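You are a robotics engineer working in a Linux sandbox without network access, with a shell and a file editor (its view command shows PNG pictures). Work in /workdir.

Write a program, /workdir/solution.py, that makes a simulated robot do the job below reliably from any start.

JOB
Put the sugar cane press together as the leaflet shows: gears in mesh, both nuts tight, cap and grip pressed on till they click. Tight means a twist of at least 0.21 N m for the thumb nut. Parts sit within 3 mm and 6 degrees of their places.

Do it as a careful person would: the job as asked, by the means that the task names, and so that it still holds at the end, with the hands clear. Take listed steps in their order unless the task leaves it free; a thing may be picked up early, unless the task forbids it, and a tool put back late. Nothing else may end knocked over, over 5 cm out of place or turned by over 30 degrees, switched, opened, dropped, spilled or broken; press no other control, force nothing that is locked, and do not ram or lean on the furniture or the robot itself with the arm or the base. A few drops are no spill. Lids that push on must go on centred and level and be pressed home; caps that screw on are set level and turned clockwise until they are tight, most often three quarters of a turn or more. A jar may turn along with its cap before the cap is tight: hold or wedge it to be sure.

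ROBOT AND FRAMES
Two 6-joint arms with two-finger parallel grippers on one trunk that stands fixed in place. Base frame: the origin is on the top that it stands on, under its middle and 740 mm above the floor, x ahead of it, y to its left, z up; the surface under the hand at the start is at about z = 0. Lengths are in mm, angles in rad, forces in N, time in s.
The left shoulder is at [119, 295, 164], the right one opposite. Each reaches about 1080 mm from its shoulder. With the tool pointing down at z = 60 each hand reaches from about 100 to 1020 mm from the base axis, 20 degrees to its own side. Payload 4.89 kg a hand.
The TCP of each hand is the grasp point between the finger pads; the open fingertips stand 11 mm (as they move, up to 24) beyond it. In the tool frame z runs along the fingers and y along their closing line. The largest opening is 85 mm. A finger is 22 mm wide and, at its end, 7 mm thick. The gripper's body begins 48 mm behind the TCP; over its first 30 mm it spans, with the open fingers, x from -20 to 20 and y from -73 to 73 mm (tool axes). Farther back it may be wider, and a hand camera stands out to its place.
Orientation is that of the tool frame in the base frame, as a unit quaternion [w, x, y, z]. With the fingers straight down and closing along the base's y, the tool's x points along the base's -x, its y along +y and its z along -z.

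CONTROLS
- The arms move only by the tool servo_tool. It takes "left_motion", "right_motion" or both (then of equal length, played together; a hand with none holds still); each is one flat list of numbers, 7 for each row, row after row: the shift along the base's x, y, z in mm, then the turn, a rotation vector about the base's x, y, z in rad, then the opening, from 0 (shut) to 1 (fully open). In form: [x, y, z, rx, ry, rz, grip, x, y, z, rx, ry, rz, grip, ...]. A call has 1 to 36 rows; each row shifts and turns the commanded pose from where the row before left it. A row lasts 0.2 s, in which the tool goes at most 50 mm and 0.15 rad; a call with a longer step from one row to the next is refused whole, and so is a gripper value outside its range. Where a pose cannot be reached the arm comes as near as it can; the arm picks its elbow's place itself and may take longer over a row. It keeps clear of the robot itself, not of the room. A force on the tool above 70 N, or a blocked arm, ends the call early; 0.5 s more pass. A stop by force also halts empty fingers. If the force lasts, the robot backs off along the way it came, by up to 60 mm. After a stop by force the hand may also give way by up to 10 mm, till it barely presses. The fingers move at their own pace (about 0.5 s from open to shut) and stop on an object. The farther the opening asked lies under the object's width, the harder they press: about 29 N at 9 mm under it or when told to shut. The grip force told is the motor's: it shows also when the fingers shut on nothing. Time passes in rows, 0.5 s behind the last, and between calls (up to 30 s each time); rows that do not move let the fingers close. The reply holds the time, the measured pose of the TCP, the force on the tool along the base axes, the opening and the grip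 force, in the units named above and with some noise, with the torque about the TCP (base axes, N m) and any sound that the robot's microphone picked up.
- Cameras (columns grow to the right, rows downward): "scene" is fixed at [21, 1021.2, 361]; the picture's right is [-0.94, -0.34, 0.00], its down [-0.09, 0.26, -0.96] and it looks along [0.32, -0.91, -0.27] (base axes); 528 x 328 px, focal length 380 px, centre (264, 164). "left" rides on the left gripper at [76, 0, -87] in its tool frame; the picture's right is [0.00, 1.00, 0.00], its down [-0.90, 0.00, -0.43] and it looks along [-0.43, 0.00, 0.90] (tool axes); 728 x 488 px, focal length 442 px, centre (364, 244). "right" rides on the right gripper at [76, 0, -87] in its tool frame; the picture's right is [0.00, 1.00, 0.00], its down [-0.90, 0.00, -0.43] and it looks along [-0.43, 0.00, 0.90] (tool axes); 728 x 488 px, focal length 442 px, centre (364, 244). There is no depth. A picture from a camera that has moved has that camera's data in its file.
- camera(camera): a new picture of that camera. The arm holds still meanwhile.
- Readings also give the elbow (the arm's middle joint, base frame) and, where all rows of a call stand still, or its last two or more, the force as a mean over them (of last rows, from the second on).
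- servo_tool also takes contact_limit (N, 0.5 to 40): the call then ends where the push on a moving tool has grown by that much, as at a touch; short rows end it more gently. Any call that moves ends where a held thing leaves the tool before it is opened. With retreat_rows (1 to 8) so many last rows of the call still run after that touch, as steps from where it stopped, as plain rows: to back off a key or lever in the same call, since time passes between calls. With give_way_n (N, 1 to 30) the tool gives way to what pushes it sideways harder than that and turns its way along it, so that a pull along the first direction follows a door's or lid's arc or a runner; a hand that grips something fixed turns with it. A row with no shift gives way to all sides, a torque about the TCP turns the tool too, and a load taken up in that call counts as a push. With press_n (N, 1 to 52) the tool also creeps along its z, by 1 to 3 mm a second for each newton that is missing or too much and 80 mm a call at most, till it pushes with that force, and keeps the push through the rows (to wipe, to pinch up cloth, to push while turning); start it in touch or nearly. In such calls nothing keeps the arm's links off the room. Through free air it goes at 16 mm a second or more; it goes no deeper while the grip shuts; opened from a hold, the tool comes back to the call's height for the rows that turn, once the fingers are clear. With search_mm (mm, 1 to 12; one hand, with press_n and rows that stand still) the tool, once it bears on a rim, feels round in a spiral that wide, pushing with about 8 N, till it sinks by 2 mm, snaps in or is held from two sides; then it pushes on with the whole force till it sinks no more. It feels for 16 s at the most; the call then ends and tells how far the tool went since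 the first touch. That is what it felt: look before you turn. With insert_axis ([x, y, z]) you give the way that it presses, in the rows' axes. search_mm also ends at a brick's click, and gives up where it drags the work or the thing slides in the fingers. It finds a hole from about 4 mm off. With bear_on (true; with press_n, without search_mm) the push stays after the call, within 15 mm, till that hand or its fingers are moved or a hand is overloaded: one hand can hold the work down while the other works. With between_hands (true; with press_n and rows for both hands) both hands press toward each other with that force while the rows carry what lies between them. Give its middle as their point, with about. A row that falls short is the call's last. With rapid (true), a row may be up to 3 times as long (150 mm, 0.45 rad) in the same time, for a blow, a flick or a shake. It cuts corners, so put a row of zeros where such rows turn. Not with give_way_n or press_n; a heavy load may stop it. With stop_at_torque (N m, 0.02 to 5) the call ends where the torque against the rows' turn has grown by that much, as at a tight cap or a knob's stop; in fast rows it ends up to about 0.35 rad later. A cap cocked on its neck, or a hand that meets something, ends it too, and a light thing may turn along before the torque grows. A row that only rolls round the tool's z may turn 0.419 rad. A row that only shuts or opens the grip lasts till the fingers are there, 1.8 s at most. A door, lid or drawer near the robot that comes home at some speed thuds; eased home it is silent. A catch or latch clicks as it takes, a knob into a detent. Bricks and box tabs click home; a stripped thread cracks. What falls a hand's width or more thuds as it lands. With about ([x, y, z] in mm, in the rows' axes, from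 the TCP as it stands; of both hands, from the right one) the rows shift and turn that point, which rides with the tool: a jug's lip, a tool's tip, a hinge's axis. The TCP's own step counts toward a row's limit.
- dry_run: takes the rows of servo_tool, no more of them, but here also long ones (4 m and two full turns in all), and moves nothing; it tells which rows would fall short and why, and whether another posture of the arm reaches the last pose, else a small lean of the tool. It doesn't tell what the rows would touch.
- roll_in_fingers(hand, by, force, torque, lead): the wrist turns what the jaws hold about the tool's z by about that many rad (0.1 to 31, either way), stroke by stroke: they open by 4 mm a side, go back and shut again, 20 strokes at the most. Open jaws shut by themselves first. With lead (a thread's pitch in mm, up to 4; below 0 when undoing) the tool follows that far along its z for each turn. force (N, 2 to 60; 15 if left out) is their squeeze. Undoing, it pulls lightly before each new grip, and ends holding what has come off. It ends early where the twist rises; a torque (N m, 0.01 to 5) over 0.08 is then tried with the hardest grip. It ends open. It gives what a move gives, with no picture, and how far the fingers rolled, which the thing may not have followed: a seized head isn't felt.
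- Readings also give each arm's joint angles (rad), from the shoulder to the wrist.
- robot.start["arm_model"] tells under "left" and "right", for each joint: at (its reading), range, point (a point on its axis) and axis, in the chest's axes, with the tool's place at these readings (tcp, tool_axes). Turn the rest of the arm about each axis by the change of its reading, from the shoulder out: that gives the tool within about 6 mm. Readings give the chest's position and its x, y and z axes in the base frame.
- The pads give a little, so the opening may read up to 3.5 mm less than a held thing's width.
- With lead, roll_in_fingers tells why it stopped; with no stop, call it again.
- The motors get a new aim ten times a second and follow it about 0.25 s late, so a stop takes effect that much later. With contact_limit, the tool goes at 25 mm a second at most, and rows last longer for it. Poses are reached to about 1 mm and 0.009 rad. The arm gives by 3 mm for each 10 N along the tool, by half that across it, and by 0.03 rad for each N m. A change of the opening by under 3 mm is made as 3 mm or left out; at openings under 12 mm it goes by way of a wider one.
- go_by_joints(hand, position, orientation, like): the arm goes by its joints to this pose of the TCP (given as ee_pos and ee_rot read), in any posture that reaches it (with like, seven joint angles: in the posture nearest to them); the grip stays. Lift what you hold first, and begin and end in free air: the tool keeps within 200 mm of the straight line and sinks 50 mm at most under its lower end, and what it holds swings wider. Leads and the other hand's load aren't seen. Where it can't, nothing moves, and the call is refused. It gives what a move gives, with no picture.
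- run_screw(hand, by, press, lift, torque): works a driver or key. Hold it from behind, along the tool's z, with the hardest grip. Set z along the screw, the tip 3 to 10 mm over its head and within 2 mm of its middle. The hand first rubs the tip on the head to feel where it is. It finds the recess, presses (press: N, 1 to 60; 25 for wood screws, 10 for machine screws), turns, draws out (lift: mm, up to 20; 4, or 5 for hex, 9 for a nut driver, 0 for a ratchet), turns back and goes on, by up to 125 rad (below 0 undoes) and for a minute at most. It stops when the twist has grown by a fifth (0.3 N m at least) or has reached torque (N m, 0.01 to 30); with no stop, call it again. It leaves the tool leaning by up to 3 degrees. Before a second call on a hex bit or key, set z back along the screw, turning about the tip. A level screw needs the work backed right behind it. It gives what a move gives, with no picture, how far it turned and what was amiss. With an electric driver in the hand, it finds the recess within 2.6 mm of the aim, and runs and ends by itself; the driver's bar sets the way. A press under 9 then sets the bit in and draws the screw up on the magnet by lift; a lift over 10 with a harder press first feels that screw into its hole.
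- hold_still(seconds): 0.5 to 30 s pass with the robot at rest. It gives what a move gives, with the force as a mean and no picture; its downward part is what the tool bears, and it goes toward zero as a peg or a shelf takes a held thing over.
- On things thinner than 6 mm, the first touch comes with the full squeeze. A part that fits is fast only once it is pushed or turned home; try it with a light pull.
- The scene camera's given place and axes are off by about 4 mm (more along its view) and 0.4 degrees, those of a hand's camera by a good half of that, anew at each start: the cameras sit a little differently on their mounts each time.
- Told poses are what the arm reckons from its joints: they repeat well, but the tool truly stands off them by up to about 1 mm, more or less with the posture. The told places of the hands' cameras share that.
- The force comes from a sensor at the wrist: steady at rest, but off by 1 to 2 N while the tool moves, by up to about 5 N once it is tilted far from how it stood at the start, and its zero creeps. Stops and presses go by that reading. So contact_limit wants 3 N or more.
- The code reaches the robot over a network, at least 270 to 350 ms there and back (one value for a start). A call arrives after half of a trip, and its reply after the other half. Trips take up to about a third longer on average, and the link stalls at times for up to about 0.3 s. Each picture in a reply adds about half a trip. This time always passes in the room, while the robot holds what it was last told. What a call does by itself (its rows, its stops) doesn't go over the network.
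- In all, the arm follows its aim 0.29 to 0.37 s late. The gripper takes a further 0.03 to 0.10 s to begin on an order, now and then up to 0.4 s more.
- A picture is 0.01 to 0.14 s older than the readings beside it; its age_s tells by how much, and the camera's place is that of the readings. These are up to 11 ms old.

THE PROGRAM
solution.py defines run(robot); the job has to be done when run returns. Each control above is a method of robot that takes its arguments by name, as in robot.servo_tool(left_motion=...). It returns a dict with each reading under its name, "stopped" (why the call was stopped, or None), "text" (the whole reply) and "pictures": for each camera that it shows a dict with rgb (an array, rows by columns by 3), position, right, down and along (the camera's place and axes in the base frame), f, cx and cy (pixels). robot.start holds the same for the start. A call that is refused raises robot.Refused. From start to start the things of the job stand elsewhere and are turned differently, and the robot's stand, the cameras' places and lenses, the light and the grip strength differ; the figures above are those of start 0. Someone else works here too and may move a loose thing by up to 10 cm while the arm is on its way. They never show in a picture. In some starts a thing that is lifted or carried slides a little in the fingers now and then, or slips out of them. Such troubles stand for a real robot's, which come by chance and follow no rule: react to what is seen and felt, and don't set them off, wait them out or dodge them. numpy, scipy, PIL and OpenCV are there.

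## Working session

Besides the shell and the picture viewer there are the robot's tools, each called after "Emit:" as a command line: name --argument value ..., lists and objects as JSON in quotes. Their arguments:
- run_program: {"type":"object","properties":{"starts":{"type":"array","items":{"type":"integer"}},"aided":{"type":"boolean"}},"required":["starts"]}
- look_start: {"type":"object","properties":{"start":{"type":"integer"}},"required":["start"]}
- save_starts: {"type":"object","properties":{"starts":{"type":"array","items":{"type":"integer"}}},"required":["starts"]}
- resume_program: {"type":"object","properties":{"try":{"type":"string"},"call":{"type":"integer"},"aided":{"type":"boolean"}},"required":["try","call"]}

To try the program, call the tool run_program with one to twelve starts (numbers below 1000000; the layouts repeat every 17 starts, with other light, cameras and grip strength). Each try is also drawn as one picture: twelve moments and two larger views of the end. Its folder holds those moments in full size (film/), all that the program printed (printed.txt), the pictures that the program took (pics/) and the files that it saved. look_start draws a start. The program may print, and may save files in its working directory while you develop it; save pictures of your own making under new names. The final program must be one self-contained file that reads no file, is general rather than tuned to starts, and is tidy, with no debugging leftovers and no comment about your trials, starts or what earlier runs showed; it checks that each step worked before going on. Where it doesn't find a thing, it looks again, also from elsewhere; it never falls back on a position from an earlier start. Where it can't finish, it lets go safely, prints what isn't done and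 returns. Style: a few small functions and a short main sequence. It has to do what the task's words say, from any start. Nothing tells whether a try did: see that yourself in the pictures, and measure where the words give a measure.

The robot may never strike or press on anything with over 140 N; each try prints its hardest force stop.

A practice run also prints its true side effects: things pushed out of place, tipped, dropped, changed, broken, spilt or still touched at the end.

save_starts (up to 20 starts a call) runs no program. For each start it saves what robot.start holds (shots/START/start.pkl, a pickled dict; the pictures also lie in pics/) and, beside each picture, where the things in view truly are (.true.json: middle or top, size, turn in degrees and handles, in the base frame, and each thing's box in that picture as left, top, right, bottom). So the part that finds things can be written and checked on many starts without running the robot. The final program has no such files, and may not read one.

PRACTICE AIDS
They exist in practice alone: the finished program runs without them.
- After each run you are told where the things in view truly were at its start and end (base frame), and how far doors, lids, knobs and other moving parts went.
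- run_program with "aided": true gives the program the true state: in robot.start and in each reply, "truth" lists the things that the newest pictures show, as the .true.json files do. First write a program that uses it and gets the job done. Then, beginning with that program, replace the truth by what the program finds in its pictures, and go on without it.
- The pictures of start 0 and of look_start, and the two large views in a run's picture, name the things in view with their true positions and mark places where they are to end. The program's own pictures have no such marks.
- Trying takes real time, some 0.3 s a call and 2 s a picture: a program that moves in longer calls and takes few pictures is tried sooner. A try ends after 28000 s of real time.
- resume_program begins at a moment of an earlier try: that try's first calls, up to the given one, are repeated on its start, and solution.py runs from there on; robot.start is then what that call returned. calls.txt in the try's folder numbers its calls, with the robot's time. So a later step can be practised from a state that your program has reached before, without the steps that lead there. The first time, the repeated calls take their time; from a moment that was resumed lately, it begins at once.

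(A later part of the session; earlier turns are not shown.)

```bash
cd /workdir && cat src/d_arms.py src/e_bench.py
```

```text
# ---------------------------------------------------------------- the arms

DOWN = pose(turn=PI * Y)
STROKE = 85.0
WRIST, SIDESTEP, KNUCKLE, UPPER_ARM, FOREARM = 242.0, 134.0, 100.0, 425.0, 392.0


class Hand:
    """One arm with its gripper, its camera and the part that it holds (posed in the tool frame)."""

    def __init__(self, robot, name):
        self.robot, self.name, self.side = robot, name, 1 if name == "left" else -1
        self.shoulder = np.add(robot.start["chest position"], robot.start["arm_model"][name]["point"][0])
        self.reading, self.heard, self.grip = robot.start, "", 1.0
        self.load = None
        self.origin = self.taken_at = None      # the poses of the load and of the tool when it was taken
        self.correction, self.mounts, self.base = np.eye(4), [], None

    def read(self, what):
        return np.array(self.reading[f"{self.name}_{what}"])

    @property
    def tool(self):
        return pose(self.read("ee_pos"), Rotation.from_quat(np.roll(self.read("ee_rot"), -1)).as_matrix())

    @property
    def opening(self):
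        return float(self.read("opening"))

    @property
    def mount(self):
        mean = np.mean(self.mounts, axis=0)
        return pose(mean[:3, 3], Rotation.from_matrix(mean[:3, :3]).as_matrix())

    @property
    def held(self):
        return Thing(self.load.kind, self.tool @ self.load.pose)

    def look(self):
        view = View(self.robot.camera(camera=self.name)["pictures"][self.name], self)
        self.mounts.append(inverse(self.tool) @ view.told)
        return view

    def roll_axes(self, wrist, z):
        """The normal of the arm's plane, and the tool's x and y when the last joint is at zero."""
        x, y, _ = wrist - self.shoulder
        bearing = np.arctan2(y, x) + self.side * np.arcsin(min(1.0, SIDESTEP / np.hypot(x, y)))
        normal = np.array([-np.sin(bearing), np.cos(bearing), 0])
        outward = unit(np.cross(z, normal))
        return normal, -outward, np.cross(outward, z)

    def posture(self, tool):
        """The wrist's radius and bearing from the shoulder; the tool's height, lean outward and across, and roll."""
        z = tool[:3, 2]
        wrist = tool[:3, 3] - WRIST * z
        _, x0, y0 = self.roll_axes(wrist, z)
        x, y, _ = wrist - self.shoulder
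        radius, roll = np.hypot(x, y), np.arctan2(tool[:3, 0] @ y0, tool[:3, 0] @ x0)
        return np.array([radius, np.arctan2(y, x), tool[2, 3], z @ (x, y, 0) / radius, z @ (-y, x, 0) / radius, roll])

    def tool_at(self, posture):
        radius, bearing, height, outward, across, roll = posture
        x, y = np.cos(bearing), np.sin(bearing)
        downward = np.sqrt(max(0, 1 - outward ** 2 - across ** 2))
        z = np.array([outward * x - across * y, outward * y + across * x, -downward])
        wrist = np.array([self.shoulder[0] + radius * x, self.shoulder[1] + radius * y, height - WRIST * z[2]])
        return pose(wrist + WRIST * z, np.column_stack([*self.roll_axes(wrist, z)[1:], z])) @ at(yaw=roll)

    def links(self, tool):
        """The arm as rods (end, end, radius), and whether the tool is within its easy reach."""
        z = tool[:3, 2]
        wrist = tool[:3, 3] - WRIST * z
        radius, *_, roll = self.posture(tool)
        normal, x0, _ = self.roll_axes(wrist, z)
        inward, knuckle = -self.side * normal, wrist + KNUCKLE * x0
        span = knuckle - SIDESTEP * inward - self.shoulder
        length = np.linalg.norm(span)
        lift = np.arccos(np.clip((UPPER_ARM ** 2 + length ** 2 - FOREARM ** 2) / (2 * UPPER_ARM * length), -1, 1))
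        elbow = self.shoulder + Rotation.from_rotvec(-lift * normal).apply(span * UPPER_ARM / length)
        housing = self.shoulder + SIDESTEP * inward
        rods = [(self.shoulder, housing + 10 * inward, 62), (housing, elbow + SIDESTEP * inward, 55),
                (elbow, self.shoulder + span, 45), (self.shoulder + span, knuckle, 50), (knuckle, wrist, 50),
                (wrist, tool[:3, 3] - 135 * z, 42)]
        return rods, radius > 275 and abs(roll) < 2.8 and abs(z @ normal) < 0.8 and 165 < length < 790

    def path(self, *stops, pace=45.0):
        """Poses through the stops that swing round the shoulder, in steps that the arm takes in a row."""
        poses = [stops[0]]
        for start, end in zip(stops, stops[1:]):
            a, b = self.posture(start), self.posture(end)
            count = 1 + int(max(gap(start, end) / pace, np.linalg.norm(turn_between(start, end)) / 0.135))
            while True:
                leg = [self.tool_at(p) for p in np.linspace(a, b, count + 1)]
                if all(gap(A, B) < 45 and np.linalg.norm(turn_between(A, B)) < 0.14 for A, B in zip(leg, leg[1:])):
                    break
                count += 1 + count // 8
            poses += leg[1:]
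        return poses

    def motion(self, poses):
        rows = [(*(B[:3, 3] - A[:3, 3]), *turn_between(A, B), self.grip) for A, B in zip(poses, poses[1:])]
        return {f"{self.name}_motion": np.ravel(rows).tolist()}

    def reaches(self, poses):
        some = poses[:-1:1 + len(poses) // 34] + poses[-1:]
        try:
            return "every row is in reach" in self.robot.dry_run(**self.motion(some))["text"]
        except self.robot.Refused:
            return False

    def follow(self, poses, **options):
        """Move through the poses, the first being the present one. Returns why the move ended early, if it did."""
        poses = poses + poses[-1:]
        for k in range(0, len(poses) - 1, 36):
            self.reading = self.robot.servo_tool(**self.motion(poses[k:k + 37]), **options)
            self.heard += str(self.reading.get("heard", ""))
            if self.load and (self.opening < 5 or "left the tool" in self.reading["text"]):
                kind, self.load = self.load.kind, None
                raise Trouble(f"the {kind} has slipped out of the fingers", self.tool[:3, 3])
            if self.reading["stopped"] or gap(self.tool, poses[:k + 37][-1]) > 6:
                return self.reading["stopped"] or "out of reach"

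    def move(self, tool, pace=45.0, **options):
        return self.follow(self.path(self.tool, tool, pace=pace), **options)

    def rise(self, by, **options):
        return self.move(at(z=by) @ self.tool, **options)

    def settle(self, tool, tips=((0, 0, 0),)):
        """Come as near to a pose as the arm can, judged by how far off sideways these points of the tool frame are."""
        for attempt in range(6):
            off = np.abs(apply(tool, tips) - apply(self.tool, tips))[:, :2].max()
            if off < 0.25 + 0.05 * attempt and gap(tool, self.tool) < 1:
                return
            self.move(tool, contact_limit=8)

    def open_to(self, width):
        self.grip = float(np.clip(width / STROKE, 0, 1))
        self.follow([self.tool] * 2)


class Space:
    """The room that some things and the table leave for one hand."""
    HEIGHTS = (170, 215, 265, 330, 110, 50, 0)      # at which to cross the table, the preferred ones first

    def __init__(self, hand, things):
        points = np.vstack([thing.skin for thing in things])
        self.hand, self.points, self.eases = hand, cKDTree(points), {}
        self.tall = cKDTree(points[(points[:, 2] > 40) & (np.hypot(*(points - hand.shoulder).T[:2]) > 90)])

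    def room(self, tool, opening, load=None):
        """How far the fingers, the rest of the hand with its load, and the arm stay from everything."""
        boxes = hand_boxes(round(opening))
        low, high = boxes[:, ::2], boxes[:, 1::2]
        local = apply(inverse(tool), self.points.data[self.points.query_ball_point(apply(tool, (20, 0, -55)), 145)])
        local = local[((local > low.min(0) - 25) & (local < high.max(0) + 25)).all(1), None]
        gaps = np.linalg.norm(local - np.clip(local, low, high), axis=2).min(0, initial=25)
        gaps = np.minimum(gaps, tool[2, 3] + np.minimum(low * tool[2, :3], high * tool[2, :3]).sum(1))
        body = gaps[[2, 5, 6, 7, 8]].min()
        if load:
            skin = apply(tool, load.skin[::3])
            body = min(body, skin[:, 2].min(), self.points.query(skin, distance_upper_bound=25)[0].min())
        arm = [self.tall.query(np.linspace(a, b, 12), distance_upper_bound=100)[0].min() - radius
               for a, b, radius in self.hand.links(tool)[0]]
        return np.array([gaps[[0, 1, 3, 4]].min(), body, min(arm)])

    def ease(self, tool, opening):
        """How comfortably the hand stands at a pose; minus infinity where it can't."""
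        key = (opening, *np.round(tool[:3].ravel(), 2))
        if key not in self.eases:
            able = tool[2, 2] < -0.45 and self.hand.side * tool[1, 3] > -230 and self.hand.links(tool)[1]
            least = (self.room(tool, opening) / (1.5, 6, 8)).min() if able else 0
            strain = 0.1 * abs(self.hand.posture(tool)[5]) + 3 * (1 + tool[2, 2]) if least > 1 else np.inf
            self.eases[key] = min(least, 5) - strain
        return self.eases[key]

    def ways(self, start, end, opening, load=None):
        """Paths up, across and down that leave room, the better ones first."""
        def lifted(T, height):
            lowest = min(lowest_tip(T, opening), apply(T, load.skin)[:, 2].min() if load else np.inf)
            return at(z=max(0.0, height - lowest)) @ T

        def way(A, B):
            return self.hand.path(start, A, B, pace=30 if load else 45) + self.hand.path(B, end, pace=20)[1:]

        tight, tried = [], []
        for height in self.HEIGHTS if np.hypot(*(start - end)[:2, 3]) > 60 else sorted(self.HEIGHTS):
            above = lifted(start, height), lifted(end, height)
            if not any(np.allclose(above, other) for other in tried):
                tried.append(above)
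                least = min(self.room(T, opening, load).min() for T in self.hand.path(*above, pace=20))
                if least > 18:
                    yield way(*above)
                elif least > 5:
                    tight.append((least, above))
        yield from (way(*above) for _, above in sorted(tight, key=lambda option: -option[0]))


# ---------------------------------------------------------------- the bench

# Where the left hand looks at the table from, as x, y, z and pitch; mirrored for the right hand.
LOOKOUTS = ((450, 330, 395, 0.3), (300, 290, 395, 0.3), (290, 300, 230, 0.9), (260, 70, 230, 0.9),
            (300, 60, 395, 0.3), (450, 60, 395, 0.3), (605, 100, 395, 0.3), (605, 380, 395, 0.3))
STOCK = {"plate": 1, "holder": 1, "rack": 1, "pan": 1, "crank": 1, "side roller": 3, "gear": 3, "washer": 2,
         "spacer": 2, "grip": 1, "bushing": 3, "cap": 1, "nut": 2}
ON_RACK = {"spacer": (0, 8), "washer": (0, 17)}     # heights at which these may stand
LEVELS = (0, 8, 18, 31, 116, 129, 147)              # heights at which a fallen part may have come to rest


def family(kind):
    return kind.split()[-1]


def lookout(hand, x, y, z, pitch):
    return pose((x, y * hand.side, z), pitch * Y) @ DOWN


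class Bench:
    """The two hands and what is known to stand on the table."""

    def __init__(self, robot):
        self.robot, self.hands = robot, [Hand(robot, "left"), Hand(robot, "right")]
        self.fixed = [Thing("post", at(*place[:2])) for place in [np.zeros(2)] + [hand.shoulder for hand in self.hands]]
        self.built, self.loose = [], []
        self.glances = deque(maxlen=10)     # close pictures taken since anything was last touched
        self.tried, self.doubts = [], []    # grasps tried in the present step, and where a part was seen in error

    @property
    def things(self):
        return self.fixed + self.built + self.loose

    def without(self, part):
        return [thing for thing in self.things if thing is not part]

    def way_to(self, hand, tool, then=()):
        """The best way to a pose that the arm can follow, also on through further poses, or None."""
        ways = Space(hand, self.things).ways(hand.tool, tool, hand.opening, hand.load)
        return next((way for way in ways if hand.reaches(way + list(then))), None)

    def travel(self, hand, tool, way=None):
        way = way or self.way_to(hand, tool)
        stopped = hand.follow(way) if way else "no free way"
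        if stopped:
            raise Trouble(f"the {hand.name} hand did not get where it was sent ({stopped})", tool[:3, 3])

    def park(self, hand):
        rest = at(500, 430 * hand.side, 410) @ DOWN
        if gap(hand.tool, rest) > 10:
            self.travel(hand, rest)

    def use(self, hand):
        """Clear the way for a hand."""
        for other in self.hands:
            if other is not hand:
                self.park(other)

    def look_from(self, hand, tools):
        """Pictures from those of the poses that the hand can get to."""
        views = []
        for tool in tools:
            way = self.way_to(hand, tool)
            if way:
                self.travel(hand, tool, way)
                views.append(hand.look())
        return views

    def inspect(self, hand, tool):
        """Two pictures of what lies before the fingers: one with the tool rolled aside, one from this pose."""
        space, sense = Space(hand, self.things), np.copysign(1, hand.posture(tool)[5])
        rolled = (tool @ at(yaw=sense * roll) for roll in (-1.5, 1.5, -1, 1, -0.5, 0.5))
        aside = next((T for T in rolled if abs(hand.posture(T)[5]) < 2.8 and space.room(T, hand.opening).min() > 10
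                      and self.way_to(hand, T, hand.path(T, tool))), at(z=30) @ tool)
        views = self.look_from(hand, [aside])
        self.travel(hand, tool)
        views.append(hand.look())
        self.glances += views
        return views

    def look_about(self, place):
        """Pictures of the ground round a place, from four sides."""
        hand = self.hands[int(place[1] < 0)]
        self.use(hand)
        radius, bearing, *_ = hand.posture(pose(place) @ DOWN)
        tools = [hand.tool_at((np.clip(radius, 300, 660), bearing, 235, 0, 0, roll)) for roll in (-2.4, -0.8, 0.8, 2.4)]
        self.glances += self.look_from(hand, tools)

    def survey(self, shift=0.0):
        """Pictures of the whole table from both hands."""
        views = []
        for hand in self.hands:
            self.use(hand)
            hand.open_to(STROKE)
            views += self.look_from(hand, [lookout(hand, min(x, self.fixed[-1].pose[0, 3] - 10), y + shift, z, pitch)
                                           for x, y, z, pitch in LOOKOUTS])
        return views

    def take_stock(self, views, wanted="", hints=()):
        """Find everything that isn't built in yet; the wanted kind of part is sought on top of other things too."""
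        hints, self.loose = self.loose + list(hints), []
        for kind in sorted(STOCK, key=lambda kind: family(kind) == wanted):
            count = STOCK[kind] - sum(family(thing.kind) == family(kind) for thing in self.built)
            if count:
                sought = family(kind) == wanted
                known = [Thing(kind, hint.pose) for hint in hints if family(hint.kind) == family(kind)]
                heights = LEVELS if sought else ON_RACK.get(kind, (0,))
                found = find(kind, views, self.things, count, heights, known, sought, self.doubts)
                if kind == "side roller" and all(thing.kind != "drive roller" for thing in self.built):
                    pick_out_drive(found, views, self.things, surely=len(found) == count)
                self.loose += found
        for thing in self.loose:
            if thing.kind == "rack" and any(apply(inverse(thing.pose), washer.middle)[0] > 0 for washer in self.loose
                                            if washer.kind == "washer" and abs(washer.bottom - 17) < 2):
                thing.pose = thing.pose @ at(yaw=PI)

    def calibrate(self, hand, views):
        """Learn how a hand's camera points, and where this arm finds the base, by looking at it from three sides."""
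        self.use(hand)
        far = best_views([view for view in views if view.hand is hand], self.built[0].middle, 2)
        base = locate(self.built[0], far, shift=6, turn=0.03)[0]
        close = self.look_from(hand, [base.pose @ at(z=z, yaw=yaw) @ DOWN
                                      for z, yaw in ((230, 0), (230, PI), (230, PI / 2), (160, PI / 2))])
        seen, pointing = align(base, close + far, base.pose, (3, 3, 1, 0, 0, 0.02, 0, 0, 0, 0.01, 0.01, 0.002),
                               reaches=(6, 4, 3, 2, 1.5))
        hand.correction, hand.base = hand.correction @ pointing, at(*seen[:2, 3], 0, yaw_of(seen))
        self.built[0].pose = hand.base
        if len(close) < 3 or clearness(Thing("base", seen), close) < 0.4:
            raise Trouble("the base was not seen clearly")
        return close

    def get_bearings(self, shift=0.0):
        """Look the table over, calibrate the cameras, and find the base and the parts."""
        self.fixed, self.built = self.fixed[:3], []
        for hand in self.hands:
            hand.correction = np.eye(4)
            hand.rise(410 - hand.tool[2, 3])
        for hand in sorted(self.hands, key=lambda hand: -hand.side * hand.tool[1, 3]):
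            self.park(hand)
        ahead = self.look_from(self.hands[0], [lookout(self.hands[0], 400, y + shift, 395, 0.1) for y in (160, -60)])
        self.fixed.append(find_leaflet(ahead))
        views = self.survey(shift)
        for hand in self.hands:
            hand.correction = camera_offset([view for view in views if view.hand is hand])
        self.fixed[3:] = [*find_brinks(views), find_leaflet(views)]
        self.built = find("base", views, self.fixed + find("plate", views, self.fixed))
        if not self.built:
            raise Trouble("the base was not found")
        if self.built[0].pose[1, 0] > 0:
            self.built[0].pose = self.built[0].pose @ at(yaw=PI)
        for hand in self.hands[::-1]:
            views += self.calibrate(hand, views)
        self.take_stock(views)
```

```bash
cd /workdir && cat src/c_vision.py
```

```text
# ---------------------------------------------------------------- seeing

FINGERTIPS = np.array([0.0, 33.0, 112.0])       # as a hand's camera sees them
PLAIN_TOP = 0.07                                # by so much a standing cap shows less clearly, for its faint edges
LEAN_ODDS = 0.85                                # a leaning fit has to be this much clearer than a level one


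def ramp(value, zero, one):
    return np.clip((value - zero) / (one - zero), 0, 1)


class View:
    """One picture of a hand's camera."""

    def __init__(self, picture, hand):
        self.hand, self.opening = hand, round(hand.opening)
        self.focal, self.centre = picture["f"], np.array([picture["cx"], picture["cy"]]) - 0.5
        axes = np.column_stack([picture[axis] for axis in ("right", "down", "along")])
        self.told = pose(picture["position"], Rotation.from_matrix(axes).as_matrix())
        self.image = cv2.GaussianBlur(picture["rgb"].astype(np.float32), (0, 0), 0.8)
        self.size = np.array(self.image.shape[1::-1])

    @property
    def camera(self):
        return self.told @ self.hand.correction

    @property
    def tool(self):
        return self.told @ inverse(self.hand.mount)

    def project(self, points, camera=None):
        seen = apply(inverse(self.camera if camera is None else camera), points)
        return self.centre + self.focal * seen[..., :2] / np.maximum(seen[..., 2:], 1)

    def shows(self, pixels, margin=4):
        return ((pixels > margin) & (pixels < self.size - margin)).all(-1)

    @cached_property
    def colours(self):
        """How surely each pixel has each of the parts' colours, judged against the blue of the table."""
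        red, green, blue = np.moveaxis(np.log(self.image + 8), 2, 0)
        table = blue - red > np.percentile(blue - red, 75)
        a, b, light = (v - np.median(v[table]) for v in (red - green, blue - green, green))
        grey = np.maximum(ramp(a - b, 0.14, 0.26), ramp(light, 0.35, 0.5)) * ramp(a - b, 0.85, 0.55)
        maps = {"red": ramp(a + b, 0.25, 0.55), "wood": ramp(a - b, 0.6, 0.9) * ramp(abs(a + b + 0.03), 0.4, 0.2),
                "brass": ramp(b, -0.15, -0.35) * ramp(a + b, 0.0, -0.15), "grey": grey,
                "black": grey * ramp(light, 0.1, -0.25), "paper": grey * ramp(light, -0.3, 0.0)}
        maps["table"] = 1 - np.max(list(maps.values()), axis=0)
        return {name: np.uint8(255 * sure) for name, sure in maps.items()}

    @cached_property
    def open_ground(self):
        """Where the fingers don't cover the picture."""
        mask = np.full(self.image.shape[:2], 255, np.uint8)
        for b in hand_boxes(self.opening)[:6]:
            cv2.fillConvexPoly(mask, cv2.convexHull(np.int32(self.project(apply(self.tool, corners_of(*b))))), 0)
        return cv2.erode(mask, np.ones((25, 25), np.uint8))

    @cached_property
    def edge_maps(self):
        """How clearly an edge runs through each pixel, for eight directions of its normal."""
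        smooth = cv2.GaussianBlur(np.log(self.image + 30), (0, 0), 0.7)
        du, dv = (cv2.Sobel(smooth, cv2.CV_32F, *d, scale=1 / 8) for d in ((1, 0), (0, 1)))
        slopes = [np.linalg.norm(np.float32(c) * du + np.float32(s) * dv, axis=2)
                  for c, s in polar(1, np.arange(8) * PI / 8)]
        excess = [np.maximum(slopes[k] - slopes[k - 4] - 0.004, 0) for k in range(8)]
        return np.array([np.uint8(255 * e / (e + 0.035)) for e in excess])

    def cells(self, pixels):
        return tuple(np.moveaxis(np.clip(np.rint(pixels).astype(int), 0, self.size - 1), -1, 0)[::-1])

    def brightness(self, points):
        return np.log(self.image[self.cells(self.project(points))].mean())

    def support(self, pixels, normals):
        direction = np.rint(np.arctan2(normals[:, 1], normals[:, 0]) * 8 / PI).astype(int) % 8
        return self.edge_maps[(direction, *self.cells(pixels))] / 255

    def nearest_edges(self, pixels, normals, reach):
        """The edge found along each normal within reach, and a weight for it."""
        offsets = np.arange(-reach - 1, reach + 1.1, 0.5)
        line = np.float32(pixels[:, None] + offsets[:, None] * normals[:, None])
        profile = cv2.remap(self.image, line[..., 0], line[..., 1], cv2.INTER_CUBIC, borderMode=cv2.BORDER_REPLICATE)
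        slope = np.linalg.norm(profile[:, 2:] - profile[:, :-2], axis=2) / (profile.mean((1, 2))[:, None] + 30)
        before, here, after = slope[:, :-2], slope[:, 1:-1], slope[:, 2:]
        peaks = ((here >= after) & (here > before)) * here * np.exp(-0.5 * (offsets[2:-2] / reach) ** 2)
        best = np.arange(len(pixels)), peaks.argmax(1)
        fine = 0.25 * (before - after)[best] / np.minimum((before - 2 * here + after)[best], -1e-6)
        found = offsets[2:-2][best[1]] + np.clip(fine, -0.5, 0.5)
        return pixels + found[:, None] * normals, ramp(peaks[best], 0.015, 0.12)

    def edges_of(self, thing, others=()):
        """The edge points of a thing that this view should show, in its frame, and their normals in the picture."""
        eye = self.camera[:3, 3]
        local, along = thing.shape.edges_from(apply(inverse(thing.pose), eye))
        points = apply(thing.pose, local)
        seen = self.shows(self.project(points))
        fingers = [] if thing.kind == "pads" else [(finger_shape(self.opening), self.tool)]
        for shape, T in fingers + [(t.shape, t.pose) for t in others]:
            seen[seen] = ~shape.hides(apply(inverse(T), points[seen]), apply(inverse(T), eye))
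        run = self.project(apply(thing.pose, local + 0.1 * along)) - self.project(points)
        return local[seen], unit(run[seen] + 1e-9)[:, ::-1] * (1, -1)


def neighbours(thing, others):
    return [t for t in others if t is not thing
            and np.linalg.norm(t.middle - thing.middle) < 90 + np.linalg.norm(t.shape.middle - t.shape.low)]


def evidence(thing, views, others=()):
    """For every edge point of the thing in these views, how clearly the edge is there."""
    sights = [(view, *view.edges_of(thing, others)) for view in views]
    return np.concatenate([[0]] + [view.support(view.project(apply(thing.pose, p)), n) for view, p, n in sights])


def clearness(thing, views, others=()):
    support = evidence(thing, views, others)
    return support.sum() / (len(support) + 15)


def sweep(thing, views, frame, shift, turn, others=()):
    """The pose with the clearest edges among shifts in the frame's xy plane and turns about its z."""
    step = 1.5 * min((np.linalg.norm(v.camera[:3, 3] - thing.middle) / v.focal for v in views), default=10)
    line = np.linspace(-shift, shift, 2 * int(shift / step) + 1) * (shift >= step)
    shifts = np.array(np.meshgrid(line, line)).reshape(2, -1).T @ frame[:3, :2].T
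    arm = np.linalg.norm(apply(inverse(frame), thing.skin)[:, :2], axis=1).max()
    count = min(int(turn * arm / step / 1.5), 8)
    best = -np.inf, thing.pose
    for angle in np.linspace(-turn, turn, 2 * count + 1) * (count > 0):
        turned = Thing(thing.kind, frame @ at(yaw=angle) @ inverse(frame) @ thing.pose)
        total, number = np.zeros(len(shifts)), 1
        for view in views:
            points, normals = view.edges_of(turned, others)
            some = slice(None, None, 1 + len(points) // 300)
            pixels = view.project(apply(turned.pose, points[some]) + shifts[:, None])
            total, number = total + view.support(pixels, normals[some]).sum(1), number + len(points[some])
        best = max(best, (total.max() / number, pose(shifts[total.argmax()]) @ turned.pose), key=lambda b: b[0])
    return best[1]


def align(thing, views, frame, doubt, others=(), reaches=(3, 2, 1.5)):
    """Pull a thing's edges onto those of the pictures.

    doubt tells how far it may shift along and turn about the frame's axes; six more numbers free the camera too.
    Returns the thing's pose and the camera's change.
    """
    doubt = np.r_[doubt, np.zeros(12 - len(doubt))]
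    free, back = doubt > 0, inverse(frame) @ thing.pose

    def poses(scaled):
        change = np.zeros(12)
        change[free] = scaled * doubt[free]
        return (frame @ pose(change[:3], change[3:6]) @ back,
                pose(FINGERTIPS + change[6:9], change[9:]) @ pose(-FINGERTIPS))

    def misfit(scaled):
        T, camera = poses(scaled)
        return np.concatenate([0.5 * scaled] + [w * ((v.project(apply(T, p), v.camera @ camera) - found) * n).sum(1)
                                                for v, p, n, found, w in matches])

    scaled = np.zeros(free.sum())
    for reach in reaches:
        T, camera = poses(scaled)
        sights = [(view, *view.edges_of(Thing(thing.kind, T), others)) for view in views]
        matches = [(v, p, n, *v.nearest_edges(v.project(apply(T, p), v.camera @ camera), n, reach))
                   for v, p, n in sights if len(p)]
        scaled = least_squares(misfit, scaled, loss="soft_l1", f_scale=reach / 6, max_nfev=12).x
    return poses(scaled)


def propped(thing, others):
    """Whether one of the others is near enough to hold a thing up."""
    return any(cKDTree(other.skin).query(thing.skin)[0].min() < 8 for other in neighbours(thing, others))


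def locate(thing, views, others=(), shift=0.0, turn=0.0, rise=0.0):
    """Fit a thing that rests on something level. Returns it at its better pose, and how clearly it is there."""
    others = neighbours(thing, others)
    turn = turn if thing.shape.period or thing.lying else 0.0
    if thing.bottom < 1 or not propped(thing, others):
        thing, rise = Thing(thing.kind, at(z=-thing.bottom) @ thing.pose), 0.0
    found = Thing(thing.kind, sweep(thing, views, pose(thing.middle), shift, turn, others))
    found.pose = align(found, views, pose(found.middle), (3, 3, rise, 0, 0, 0.1 * (turn > 0)), others)[0]
    return found, clearness(found, views, others)


def locate_freely(thing, views, others=()):
    """Fit a thing that may lean any way."""
    found, others, keyed = Thing(thing.kind, thing.pose), neighbours(thing, others), thing.shape.period > 2
    for (shift, turn), axis in itertools.product(((6, 0.4), (3, 0.2), (2, 0.1)), (1, 2, 0)):
        frame = pose(found.middle, np.roll(found.pose[:3, :3], axis, axis=1))
        found.pose = sweep(found, views, frame, shift, turn * (keyed or axis > 0), others)
    found.pose = align(found, views, frame, (2, 2, 2, 0.05, 0.05, 0.05 * keyed), others)[0]
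    if propped(found, others):
        return found, clearness(found, views, others)
    return locate(found, views, others) if found.lying or found.kind == "crank" else (found, 0.0)


def camera_offset(views):
    """How a camera sits off its told place, by where the open fingers are in its pictures."""
    view = copy.copy(views[0])
    view.image = np.median([v.image for v in views], axis=0)
    view.__dict__.pop("edge_maps", None)
    frame, pads = view.camera @ pose(FINGERTIPS), view.tool @ pose(turn=np.column_stack([Z, X, Y]))
    guesses = [Thing("pads", sweep(Thing("pads", pose(depth * frame[:3, 2]) @ pads), [view], frame, 8, 0))
               for depth in range(-10, 11, 2)]
    seen = align(max(guesses, key=lambda guess: clearness(guess, [view])), [view], frame, (3, 3, 3, 0, 0, 0.01))[0]
    return inverse(view.told) @ pads @ inverse(seen) @ view.camera


def best_views(views, point, count=4):
    """The views that show a point from nearest."""
    def shown(view):
        pixel = view.project(point)
        return view.shows(pixel, 30) and view.open_ground[view.cells(pixel)]

    return sorted(filter(shown, views), key=lambda v: np.linalg.norm(v.camera[:3, 3] - point))[:count]


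CELL, CORNER, CELLS = 2.0, np.array([-80.0, -760.0]), (470, 780)


def overhead(views, colour, height):
    """A map of the table, in rows along x and columns along y, of where the views agree on a colour at this height."""
    total, weights = 0.0, 1e-6
    for view in views:
        lens = np.array([[view.focal, 0, view.centre[0]], [0, view.focal, view.centre[1]], [0, 0, 1]])
        cells = np.array([[0, CELL, CORNER[0]], [CELL, 0, CORNER[1]], [0, 0, height], [0, 0, 1]])
        sure, seen = (cv2.warpPerspective(image, lens @ inverse(view.camera)[:3] @ cells, CELLS[::-1],
                                          flags=cv2.INTER_LINEAR | cv2.WARP_INVERSE_MAP)
                      for image in (view.colours[colour], view.open_ground))
        x, y, z = (*(c + CELL * k for c, k in zip(CORNER, np.ogrid[:CELLS[0], :CELLS[1]])), height)
        ex, ey, ez = view.camera[:3, 3]
        weight = np.float32((1 + ((x - ex) ** 2 + (y - ey) ** 2) / (z - ez) ** 2) ** -2) * seen
        total, weights = total + weight * sure, weights + weight
    return total / weights / 255


def footprint(kind, rest):
    """The height of a resting part's widest cut, and that cut less its surroundings as a filter."""
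    shape = SHAPES[kind]
    skin = apply(rest, shape.skin)
    half = int(np.linalg.norm(skin[:, :2], axis=1).max() / CELL * 1.1) + 6
    grid = (np.indices((2 * half + 1,) * 2).reshape(2, -1).T - half) * CELL
    heights = np.arange(skin[:, 2].max() - 0.7, skin[:, 2].min(), -1.0)
    cuts = np.array([shape.holds(apply(inverse(rest), np.c_[grid, np.full(len(grid), z)])) for z in heights])
    widest = np.argmax(cuts.sum(1) >= 0.93 * cuts.sum(1).max())
    cut = np.float32(cuts[widest].reshape(2 * half + 1, -1))
    ring = cv2.dilate(cut, cv2.getStructuringElement(cv2.MORPH_ELLIPSE, (7 + half // 12 * 2,) * 2)) - cut
    return heights[widest], cut / cut.sum() - ring / ring.sum()


def match(chart, mask, yaws):
    """Poses at which a turned filter fits a map, with their scores, the best first."""
    scores, turns = np.zeros_like(chart), np.zeros_like(chart)
    for yaw in yaws:
        spin = cv2.getRotationMatrix2D((len(mask) // 2,) * 2, np.degrees(yaw), 1)
        score = cv2.filter2D(chart, -1, cv2.warpAffine(mask, spin, mask.shape))
        turns[score > scores], scores = yaw, np.maximum(score, scores)
    peaks = map(tuple, np.argwhere((scores > 0.2) & (scores == cv2.dilate(scores, np.ones((11, 11))))))
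    return [(at(*(CORNER + CELL * np.array(p)), 0, turns[p]), scores[p])
            for p in sorted(peaks, key=lambda p: -scores[p])]


def blobs(kind, rest, views):
    """Likely places of a part at rest like this, with how well its colour fills them: a list for each way round."""
    height, mask = footprint(kind, rest)
    chart = overhead([view for view in views if view.camera[2, 3] > height + 80], SHAPES[kind].colour, height)
    period = SHAPES[kind].period if abs(rest[2, 2]) > 0.9 else 2 * PI
    yaws = np.arange(0, PI, min(12 / len(mask), 0.3)) if period >= PI else np.zeros(1)
    return [[(Thing(kind, T @ rest), filled) for T, filled in match(chart, mask, half + yaws)]
            for half in (0, PI)[:1 + (period > PI)]]


def find_leaflet(views):
    """The leaflet, by the bright lower edge of its page."""
    mask = np.zeros((221, 221), np.float32)
    mask[106:110, 5:216], mask[111:115, 5:216] = -1 / 844, 1 / 844
    places = match(overhead(views, "paper", 0), mask, np.arange(-0.12, 0.13, 0.015))
    if not places:
        raise Trouble("the leaflet was not found")
    return Thing("leaflet", places[0][0])


def find_brinks(views):
    """The table's two ends and its near edge, by where its colour stops."""
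    table = overhead(views, "table", 0)
    x = CORNER[0] + CELL * np.flatnonzero(np.median(table[:, 130:630], axis=1) > 0.3)
    y = CORNER[1] + CELL * np.flatnonzero(np.median(table[170:320], axis=0) > 0.5)
    return [Thing("brink", T) for T in (at(y=y[0], yaw=PI), at(y=y[-1]), at(x=x[0], yaw=PI / 2))]


def overlaps(thing, others):
    """Whether a thing would stand inside one of the others."""
    def inside(a, b):
        points = a.skin + 2 * unit((a.middle - a.skin) * (1, 1, 0) + 1e-9)
        higher, lower = (b.shape.holds(apply(inverse(b.pose), points + dz * Z)) for dz in (2, -2))
        return (higher & lower).mean() > 0.04

    def coincide(a, b):
        return np.linalg.norm(a.middle - b.middle) < (12.5 if a.kind == b.kind else 6)

    return any(coincide(thing, other) or inside(thing, other) or inside(other, thing)
               for other in neighbours(thing, others))


def novelty(thing, others):
    """The share of a thing's edges that are not those of the others."""
    rims = [apply(other.pose, other.shape.rims[0]) for other in neighbours(thing, others)]
    return (cKDTree(np.vstack(rims)).query(apply(thing.pose, thing.shape.rims[0]))[0] > 2).mean() if rims else 1.0


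def find(kind, views, known, count=1, heights=(0,), hints=(), leaning=False, doubts=()):
    """The count clearest parts of a kind that are none of the known things, resting at these heights or near a hint.

    What is seen at one of the places in doubt counts for less.
    """
    def possible(thing):
        props = [other for other in known if other.kind != "leaflet"]
        supported = -2 < thing.bottom and (thing.bottom < 2 or propped(thing, props))
        return supported and best_views(views, thing.middle) and not overlaps(thing, known)

    def fitted(guess):
        return locate(guess, best_views(views, guess.middle), known, 5, turn_doubt(guess), 1.5 * leaning)

    def rating(fit):
        filled = max([0.4] + [share for guess, share in guesses if np.linalg.norm(guess.middle - fit[0].middle) < 25])
        return fit[1] * filled * novelty(fit[0], known) ** 0.5

    def rank(fit):
        return -rating(fit) * 0.6 ** sum(np.linalg.norm(fit[0].middle - place) < 12 for place in doubts)

    fits, guesses, found = [fitted(hint) for hint in hints if possible(hint)], [], []
    if leaning or sum(clear > 0.45 for _, clear in fits) < count:
        for turn, height in itertools.product(RESTS[kind], heights):
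            for places in blobs(kind, resting(kind, turn, height), views):
                spares = 1 if leaning and height else 3
                guesses += itertools.islice((place for place in places if possible(place[0])), count + spares)
    fits += [fitted(guess) for guess, _ in guesses]
    for thing, _ in sorted(fits, key=rank)[:(count + 3) * leaning]:
        thing, clear = locate_freely(thing, best_views(views, thing.middle), known)
        fits.append((thing, LEAN_ODDS * clear))
    for fit in sorted(fits, key=rank):
        apart = all(np.hypot(*(fit[0].middle - other.middle)[:2]) > 15 for other in found)
        if len(found) < count and apart and rating(fit) > 0.14 and possible(fit[0]) and not overlaps(fit[0], found):
            found.append(fit[0])
    return found


def turn_doubt(thing):
    return PI / 12 if thing.kind == "gear" else 0.15 if thing.lying or thing.shape.period > 2 else 0.0


def pick_out_drive(rollers, views, known, surely):
    """Name the roller with the longest shaft the drive roller, if that is surely among them or clearly longer."""
    def longer(roller):
        near, others = best_views(views, roller.middle, 5), neighbours(roller, known)
        drive, side = (evidence(Thing(f"{role} roller", roller.pose), near, others) - 0.3 for role in ("drive", "side"))
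        return drive.sum() - side.sum()

    if rollers and (surely or max(map(longer, rollers)) > 0):
        max(rollers, key=longer).kind = "drive roller"


def examine(part, views, others):
    """How a part turns out to lie when seen from near by, and how clearly it is there."""
    turn = PI / 6 if "roller" in part.kind and part.upright else 0.08
    fits = [locate(part, views, others, 5, turn, 1)]
    for _ in range(2 * (len(RESTS[part.kind]) > 2 or "roller" in part.kind and part.lying)):
        fits.append(locate(fits[-1][0].turned_over(), views, others, 5, turn, 1))
    seen, clear = max(fits, key=lambda fit: fit[1] + PLAIN_TOP * (part.kind == "cap" and fit[0].upright))
    if clear < 0.5 or not seen.upright:
        leaning, clearer = locate_freely(seen, views, others)
        if LEAN_ODDS * clearer > clear:
            return leaning, clearer
    return seen, clear
```

```bash
cd /workdir && cat dev/build.py dev/main1.py dev/sum.sh dev/spy.py; time python3 dev/smoke.py 2>&1 | tail -30
```

```text
"""python3 dev/build.py [dev main file [last step [state file]]] -> solution.py"""
import sys,glob,base64,pickle
src=''.join(open(f).read() for f in sorted(glob.glob('/workdir/src/*.py')))
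if len(sys.argv)>1:
    src+='\n\n'+open('/workdir/dev/draw.py').read()+'\n'+open('/workdir/dev/spy.py').read()
    src+='\n'+open(f'/workdir/dev/{sys.argv[1]}').read()
    src+=f'\nLAST={sys.argv[2] if len(sys.argv)>2 else 99}\nSTATE=None\n'
    if len(sys.argv)>3:
        b=open(sys.argv[3],'rb').read(); src+=f'STATE={base64.b64encode(b)!r}\nARM_MODEL={pickle.load(open("/workdir/shots/0/start.pkl","rb"))["arm_model"]!r}\n'; print('resume at call',pickle.loads(b)['n'])
open('/workdir/solution.py','w').write(src); compile(src,'solution.py','exec'); print(len(src.splitlines()),'lines')
def run(robot):
    global ROBOT
    start_log(); ROBOT=robot=Spy(robot); robot.keep=True
    if STATE: robot.start.setdefault('arm_model',ARM_MODEL)
    bench=Bench(robot); first=0
    try:
        if STATE:
            st=pickle.loads(base64.b64decode(STATE)); load_state(bench,st); first=st['k']
        else:
            get_ready(bench)
        for k,step in list(enumerate(STEPS))[first:LAST]:
            save_state(bench,k); print('STEP',k,step.kind,step.x)
            do(bench,step)
        save_state(bench,min(LAST,20)); print('ALL DONE')
    except Exception: traceback.print_exc(file=sys.stdout)
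    try: stand_back(bench)
    except Exception: traceback.print_exc(file=sys.stdout)
    flush_shots(); pickle.dump(robot.pics,open('pics.pkl','wb'))
#!/bin/bash
for d in /workdir/runs/$1_start*; do echo "== ${d##*/}"; awk '/^STEP/{s=$2" "$3} /Trying again|Looking again|Traceback|Error|ALL DONE|standing back|RESULT/{print "  "s": "substr($0,1,130)}' $d/log.txt | uniq -c | sed 's/^ *1 //'; done
import sys, pickle, time, traceback
from PIL import Image
np.set_printoptions(precision=2,suppress=True,linewidth=200)
class Spy:
    """logs calls, keeps pictures and the newest truth"""
    def __init__(s,robot):
        s.r=robot; s.start=robot.start; s.Refused=robot.Refused; s.n=0; s.pics=[]; s.truth=robot.start.get('truth'); s.keep=False; s.last=robot.start
    def __getattr__(s,name):
        f=getattr(s.r,name)
        def call(**k):
            r=f(**k); s.n+=1
            if name=='camera':
                s.truth=r.get('truth')
                if s.keep: s.pics.append(dict(hand=k['camera'],n=s.n,pic={a:b for a,b in r['pictures'][k['camera']].items() if a!='rgb'},truth=s.truth,reading={a:b for a,b in s.last.items() if a not in('pictures','truth')}))
            elif name=='dry_run':
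                if 'every row is in reach' not in r['text']: print(f'   #{s.n} dry_run:',r['text'][:200])
            else:
                s.last=r
                h=k.get('hand') or ('left' if 'left_motion' in k else 'right')
                opts={a:b for a,b in k.items() if not a.endswith('_motion')}
                extra=[l for l in r['text'].splitlines() if l.split(':')[0] not in r and l.strip()]
                extra+=[f'{a}={r[a]}' for a in r if a not in KEYS]
                if VERBOSE or r['stopped'] or set(opts)-{'contact_limit'} or extra:
                    print(f"   #{s.n} t={r['time_s']} {name} {h} {opts} pos={r[h+'_ee_pos']} F={r[h+'_ft_force']} M={r[h+'_moment']} open={r[h+'_opening']} | {brief(r['stopped'])} | {extra}")
            return r
        return call
KEYS=['stopped', 'text', 'time_s', 'truth','chest position', 'chest axes', 'pictures', 'arm_model']+[h+k for h in('left_','right_') for k in('ee_pos','ee_rot','ft_force','moment','opening','grip_force','joint angles','elbow')]
VERBOSE=False; STOPLEN=300
def start_log(): sys.stdout=open('log.txt','w',buffering=1)
import base64, zlib, os
SHOTS=[]
def shot(views,things,others=(),label=''):
    for v in views[-1:]:
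        try: SHOTS.append(draw(v,things,300,others,pad=18,label=f'{ROBOT.n} '+label))
        except Exception as e: print('shot failed',e)
def flush_shots():
    for k in range(0,len(SHOTS),24):
        o=np.zeros((4*300,6*300,3),np.uint8)
        for j,i in enumerate(SHOTS[k:k+24]): o[j//6*300:j//6*300+i.shape[0],j%6*300:j%6*300+i.shape[1]]=i[:300,:300]
        Image.fromarray(o[:300*(-(-len(SHOTS[k:k+24])//6))]).save(f'shots{k//24}.png')
NAME={'juice pan':'pan','top plate':'plate','spacer tube':'spacer','bronze bushing':'bushing','gear wheel':'gear','thumb nut':'nut','press crank':'crank','crank grip':'grip','shaft cap':'cap','roller holder':'holder','parts board':'rack'}
def true_of(t):
    c=[u for u in (ROBOT.truth or []) if NAME.get(u['name'],u['name'])==t.kind]
    if not c: return ''
    u=min(c,key=lambda u:np.linalg.norm(t.middle-u['centre'])); return f"true {u['centre']} yaw {u['yaw']} tilt {u.get('tilt')}"
def describe(t): return f"{t.kind} mid {t.middle} yaw {np.degrees(yaw_of(t.pose)):.1f} tilt {np.degrees(np.arccos(min(1,t.pose[2,2]))):.1f}"
def hook(name,after):
    f=globals()[name]
    def g(*a,**k):
        r=f(*a,**k); after(r,*a,**k); return r
    globals()[name]=g
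def caller(): return sys._getframe(3).f_code.co_name
def on_locate(r,thing,views,others=(),*a,**k):
    if caller() not in ('see_mate','install'): return
    print(f'  #{ROBOT.n} locate[{caller()}] {describe(r[0])} moved {r[0].middle-thing.middle} clear {r[1]:.2f}',true_of(r[0])); shot(views,[r[0]],[o for o in neighbours(thing,others)],f'{caller()} {r[1]:.2f}')
def on_examine(r,thing,views,others):
    print(f'  #{ROBOT.n} examine {describe(r[0])} moved {r[0].middle-thing.middle} {np.degrees(tilt_between(r[0].pose,thing.pose)):.0f}deg clear {r[1]:.2f}',true_of(r[0])); shot(views,[r[0]],[o for o in neighbours(thing,others)],f'examine {r[1]:.2f}')
def on_plan(r,bench,parts,*a,**k):
    if r is None: print('  plan: none',[describe(p) for p in parts],f'{time.process_time():.0f}cpu'); return
    A,B=r.part.pose@r.grasp,r.goal@r.grasp; sp=Space(r.hand,[t for t in bench.things if t is not r.part])
    print(f'  #{ROBOT.n} plan {r.hand.name} {describe(r.part)} from {r.hand.posture(A)} room {sp.room(A,r.opening)} to {B[:3,3]} {r.hand.posture(B)[3:]} room {sp.room(at(z=10)@B,r.opening)} {time.process_time():.0f}cpu')
_ts=Bench.take_stock
def take_stock(b,v,wanted='',*a):
    old=list(b.loose); t0=time.process_time(); _ts(b,v,wanted,*a); print(f'  #{ROBOT.n} take_stock {wanted} {len(v)} views {time.process_time()-t0:.0f}s')
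    tr=[]
    for p in ROBOT.pics[-len(v):]: tr+=p['truth'] or []
    keep=ROBOT.truth; ROBOT.truth=tr
    for t in b.loose:
        if not any(o.kind==t.kind and gap(o.pose,t.pose)<4 for o in old):
            print('   stock' if not old else '   new',describe(t),true_of(t))
            if old: near=best_views(v,t.middle); shot(near[:1],[t],neighbours(t,b.things),f'new {t.kind} {clearness(t,near,neighbours(t,b.things)):.2f}')
    for o in old:
        if not any(o.kind==t.kind and gap(o.pose,t.pose)<4 for t in b.loose): print('   gone',describe(o))
    if wanted: print('   truth',{(u['name'],tuple(u['centre']),u['yaw'],u.get('tilt')) for u in tr[-200:] if family(NAME.get(u['name'],u['name']))==wanted and 'centre' in u})
    ROBOT.truth=keep
    pickle.dump(dict(n=ROBOT.n,ns=[getattr(x,'n',None) for x in v],wanted=wanted,**{g:[(t.kind,t.pose) for t in l] for g,l in(('fixed',b.fixed),('built',b.built),('old',old),('loose',b.loose))},hands=[(h.correction,h.mount,h.base,h.grip) for h in b.hands]),open(f'stock{ROBOT.n}.pkl','wb'))
Bench.take_stock=take_stock
_look=Hand.look
def look(h): v=_look(h); v.n=ROBOT.n; return v
Hand.look=look
_cl=check_load
def check_load(b,h):
    o=h.load; _cl(b,h); d=apply(np.eye(4),h.load.middle-o.middle); t=np.degrees(tilt_between(h.load.pose,o.pose))
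    if np.abs(d).max()>.8 or t>1: print(f'  #{ROBOT.n} load moved {d} {t:.1f}deg')
def on_enter(r,b,h,step,goal): print(f'  #{ROBOT.n} entered turn {r} above seat {h.held.pose[:3,3]-goal[:3,3]}')
def on_fit(r,*a):
    return
    h,goal=(a[0],a[2]) if isinstance(a[0],Hand) else (a[1],a[3]); print(f'  #{ROBOT.n} home {h.held.pose[:3,3]-goal[:3,3]} heard {h.heard}')
_lg=let_go
def let_go(h): print(f'  #{ROBOT.n} let go {describe(h.held)}'); _lg(h)
hook('locate',on_locate); hook('examine',on_examine); hook('plan',on_plan); hook('enter',on_enter)
def save_state(bench,k):
    st=dict(k=k,n=ROBOT.n,**{g:[(t.kind,t.pose) for t in getattr(bench,g)] for g in('fixed','built','loose')},hands=[(h.correction,h.mount,h.base,h.grip) for h in bench.hands])
    pickle.dump(ROBOT.pics,open('pics.pkl','wb')); pickle.dump(st,open(f'state{k}.pkl','wb')); print(f'== state {k} at call {ROBOT.n} t={ROBOT.last["time_s"]}')
def load_state(bench,st):
    for g in('fixed','built','loose'): setattr(bench,g,[Thing(*t) for t in st[g]])
    for h,(c,m,b,g) in zip(bench.hands,st['hands']): h.correction,h.mounts,h.base,h.grip=c,[m]*10,b,g
    ROBOT.n=st['n']

def brief(t):
    if not t: return ''
    if 'changed by as much as was asked' in t: return 'touch'
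    return t[:400]
    fetch -> pan [ 560. -485.   86.] tilt 72.0
pan [0.   3.14 0.  ] trouble: the pan had to be tipped over 8s
    fetch -> crank [ 365. -290.   15.] tilt 90.0
    fetch -> crank [ 410. -140.   20.] tilt 0.0
crank [1.57 0.   0.  ] ok 4s
    fetch -> crank [ 365. -290.   20.] tilt 0.0
crank [-1.57 -0.   -0.  ] ok 1s
    fetch -> crank [ 365. -290.   69.] tilt 72.0
crank [0.  3.4 0. ] trouble: the crank had to be tipped over 1s
    fetch -> nut [530. 290.   7.] tilt 0.0
nut [0.   1.57 0.  ] ok 1s
    fetch -> nut [575. 485.  14.] tilt 90.0
    fetch -> nut [575. 335.   7.] tilt 0.0
nut [0.   3.14 0.  ] ok 18s
    fetch -> cap [425. -95.  10.] tilt 90.0
    fetch -> cap [440. -25.   8.] tilt 0.0
cap [0.   1.57 0.  ] ok 22s
    fetch -> cap [425. -95.  10.] tilt 90.0
    fetch -> cap [440. -20.   8.] tilt 0.0
cap [0.   3.14 0.  ] ok 31s
    fetch -> bushing [ 365. -290.    7.] tilt 0.0
bushing [0.   1.16 0.  ] ok 2s
    fetch -> bushing [425. -95.  14.] tilt 90.0
bushing [0.   3.14 0.  ] trouble: the bushing had to be tipped over 17s
    fetch -> grip [ 365. -290.   12.] tilt 90.0
    fetch -> grip [ 410. -170.   31.] tilt 0.0
grip [0.   1.57 0.  ] ok 29s
    fetch -> grip [ 365. -290.   12.] tilt 90.0
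    fetch -> grip [ 410. -155.   31.] tilt 0.0
grip [0.   3.14 0.  ] ok 32s
real	2m48.568s
user	2m47.814s
sys	0m0.307s
```

```bash
cd /workdir && cat dev/main4.py; cat dev/ed.py; cat dev/lg.py; ls runs | tail -12; df -h /workdir | tail -1; free -g | head -2
```

```text
def run_job(robot):
    global ROBOT
    start_log(); ROBOT=robot=Spy(robot); robot.keep=True
    if STATE: robot.start.setdefault('arm_model',ARM_MODEL)
    bench=Bench(robot); first=0
    try:
        if STATE:
            st=pickle.loads(base64.b64decode(STATE)); load_state(bench,st); first=st['k']
        else:
            get_ready(bench)
        for k,step in list(enumerate(STEPS))[first:LAST]:
            save_state(bench,k); print('STEP',k,step.kind,step.x)
            do(bench,step)
        save_state(bench,min(LAST,20)); print('ALL DONE')
    except Exception: traceback.print_exc(file=sys.stdout)
    try: stand_back(bench)
    except Exception: traceback.print_exc(file=sys.stdout)
    flush_shots(); pickle.dump(robot.pics,open('pics.pkl','wb'))

"""dev only: put parts into awkward poses on purpose and practise righting them"""
SCEN={526.6:[('grip',[]),('nut',[LYING,UPSIDE_DOWN]),('washer',[STANDING]),('gear','drag')],
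      512.1:[('cap',[LYING,UPSIDE_DOWN]),('crank',[2.0*Y]),('nut','drag'),('washer',[STANDING])],
      499.6:[('pan',[1.9*Y]),('nut',[LYING,UPSIDE_DOWN]),('crank',[PI/2*X]),('grip','drag')],
      471.2:[('spacer',[LYING]),('cap',[LYING,UPSIDE_DOWN]),('bushing','drag'),('washer','drag')]}

def set_up(bench,kind,turns):
    parts=[t for t in bench.loose if t.kind==kind]
    if turns=='drag':
        part=max(parts,key=lambda t:t.middle[0]); print('  DRAG',describe(part)); drag(bench,part); return part.middle
    for turn in turns:
        goals={h:free_spots(bench,h,kind,turn) for h in bench.hands}
        move=plan(bench,parts,goals.get,LEANS,SLACK,spare=True)
        if not move: print('  RESULT no set-up',kind); return
        pick(bench,move); carry(bench,move.hand,move.goal); check_load(bench,move.hand); set_down(bench,move.hand,move.goal); parts=bench.loose[-1:]
    return parts[0].middle
def run(robot):
    global ROBOT
    todo=SCEN.get(round(robot.start['left_ee_pos'][0],1))
    if not todo: return run_job(robot)
    start_log(); ROBOT=robot=Spy(robot); robot.keep=True
    bench=Bench(robot)
    try:
        get_ready(bench); save_state(bench,0)
        for k,(kind,turns) in enumerate(todo):
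            step=[s for s in STEPS if s.kind==kind][0]; print('STEP',k,kind); bench.tried,bench.doubts=[],[]
            before=[t.middle for t in bench.loose if t.kind==kind]
            try: trouble=Trouble('set up',set_up(bench,kind,turns)) if len(turns) else None
            except Trouble as e: trouble=e; print('Trying again: (set-up)',e)
            others=[t.middle for t in bench.loose if t.kind==kind and any(np.linalg.norm(t.middle-o)<1 for o in before) and (trouble and trouble.place is not None and np.linalg.norm(t.middle-trouble.place)>1)]
            print('  SET UP DONE')
            for shift in RETRIES[:5]:
                try:
                    if trouble: recover(bench,step,trouble,shift)
                    hidden=[t for t in bench.loose if t.kind==kind and any(np.linalg.norm(t.middle-o)<5 for o in others)]
                    for t in hidden: bench.loose.remove(t); bench.fixed.insert(3,t)
                    try:
                        move=choose(bench,step); pick(bench,move)
                    finally:
                        for t in hidden: bench.fixed.remove(t); bench.loose.append(t)
                    move.hand.rise(40,pace=30); check_load(bench,move.hand); print('  RESULT ok',kind,true_of(move.hand.held),describe(move.hand.held)); empty_hands(bench); break
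                except Trouble as e:
                    trouble=e; print('Trying again:',e)
            else: print('  RESULT FAILED',kind)
            save_state(bench,k+1)
    except Exception: traceback.print_exc(file=sys.stdout)
    try: stand_back(bench)
    except Exception: traceback.print_exc(file=sys.stdout)
    flush_shots(); pickle.dump(robot.pics,open('pics.pkl','wb'))
def sub(path, old, new):
    path='/workdir/src/'+path; s=open(path).read(); assert s.count(old)==1,(path,s.count(old),old); open(path,'w').write(s.replace(old,new))
def between(path, a, b, new):
    path='/workdir/src/'+path; s=open(path).read(); i=s.index(a); j=s.index(b,i) if b else len(s); open(path,'w').write(s[:i]+new+s[j:])
#!/usr/bin/env python3
"""lg.py run from to [width] [drop-regex]"""
import sys,re,ast
run,a,b=sys.argv[1],int(sys.argv[2]),int(sys.argv[3]); W=int(sys.argv[4]) if len(sys.argv)>4 else 190; drop=sys.argv[5] if len(sys.argv)>5 else 'dry_run|stock|== state|align\\['
on=a<0
for l in open(f'/workdir/runs/{run}/log.txt'):
    l=l.rstrip()
    m=re.match(r'STEP (\d+)',l)
    if m: on=a<=int(m[1])<=b
    if not on or re.search(drop,l): continue
    m=re.match(r'\s+#(\d+) t=(\S+) (\w+) (\w+) (\{.*?\}) pos=(\[.*?\]) F=(\[.*?\]) M=(\[.*?\]) open=(\S+) \| (.*?) \| (\[.*\])$',l)
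    if m:
        ex=[e for e in ast.literal_eval(m[11]) if not re.match('(left|right)_mean|(left|right) joints allow|stops so far|stopped in|hardest press',e)]
        o=ast.literal_eval(m[5]); cl=o.pop('contact_limit',None); o.pop('hand',None)
        if not(ex or m[10].strip() or o): continue
        l=f"  #{m[1]} {m[4][0]} {o or ''} {'cl%g'%cl if cl else ''} {m[6]} F{m[7]} o{m[9]} {m[10].replace('; the commanded pose is now the measured one','')} {ex or ''}"
    l=re.sub(' +',' ',l).replace(' tilt 0.0','').replace('[ ','[').replace(' ]',']')
    print(l[:W])
028_start8
029_start8
030_start8
031_start8
032_start24
032_start25
032_start26
032_start27
032_start28
032_start29
032_start30
032_start31
/dev/vda        252G  7.3G   74G   9% /
               total        used        free      shared  buff/cache   available
Mem:               3           0           3           0           0           3
```

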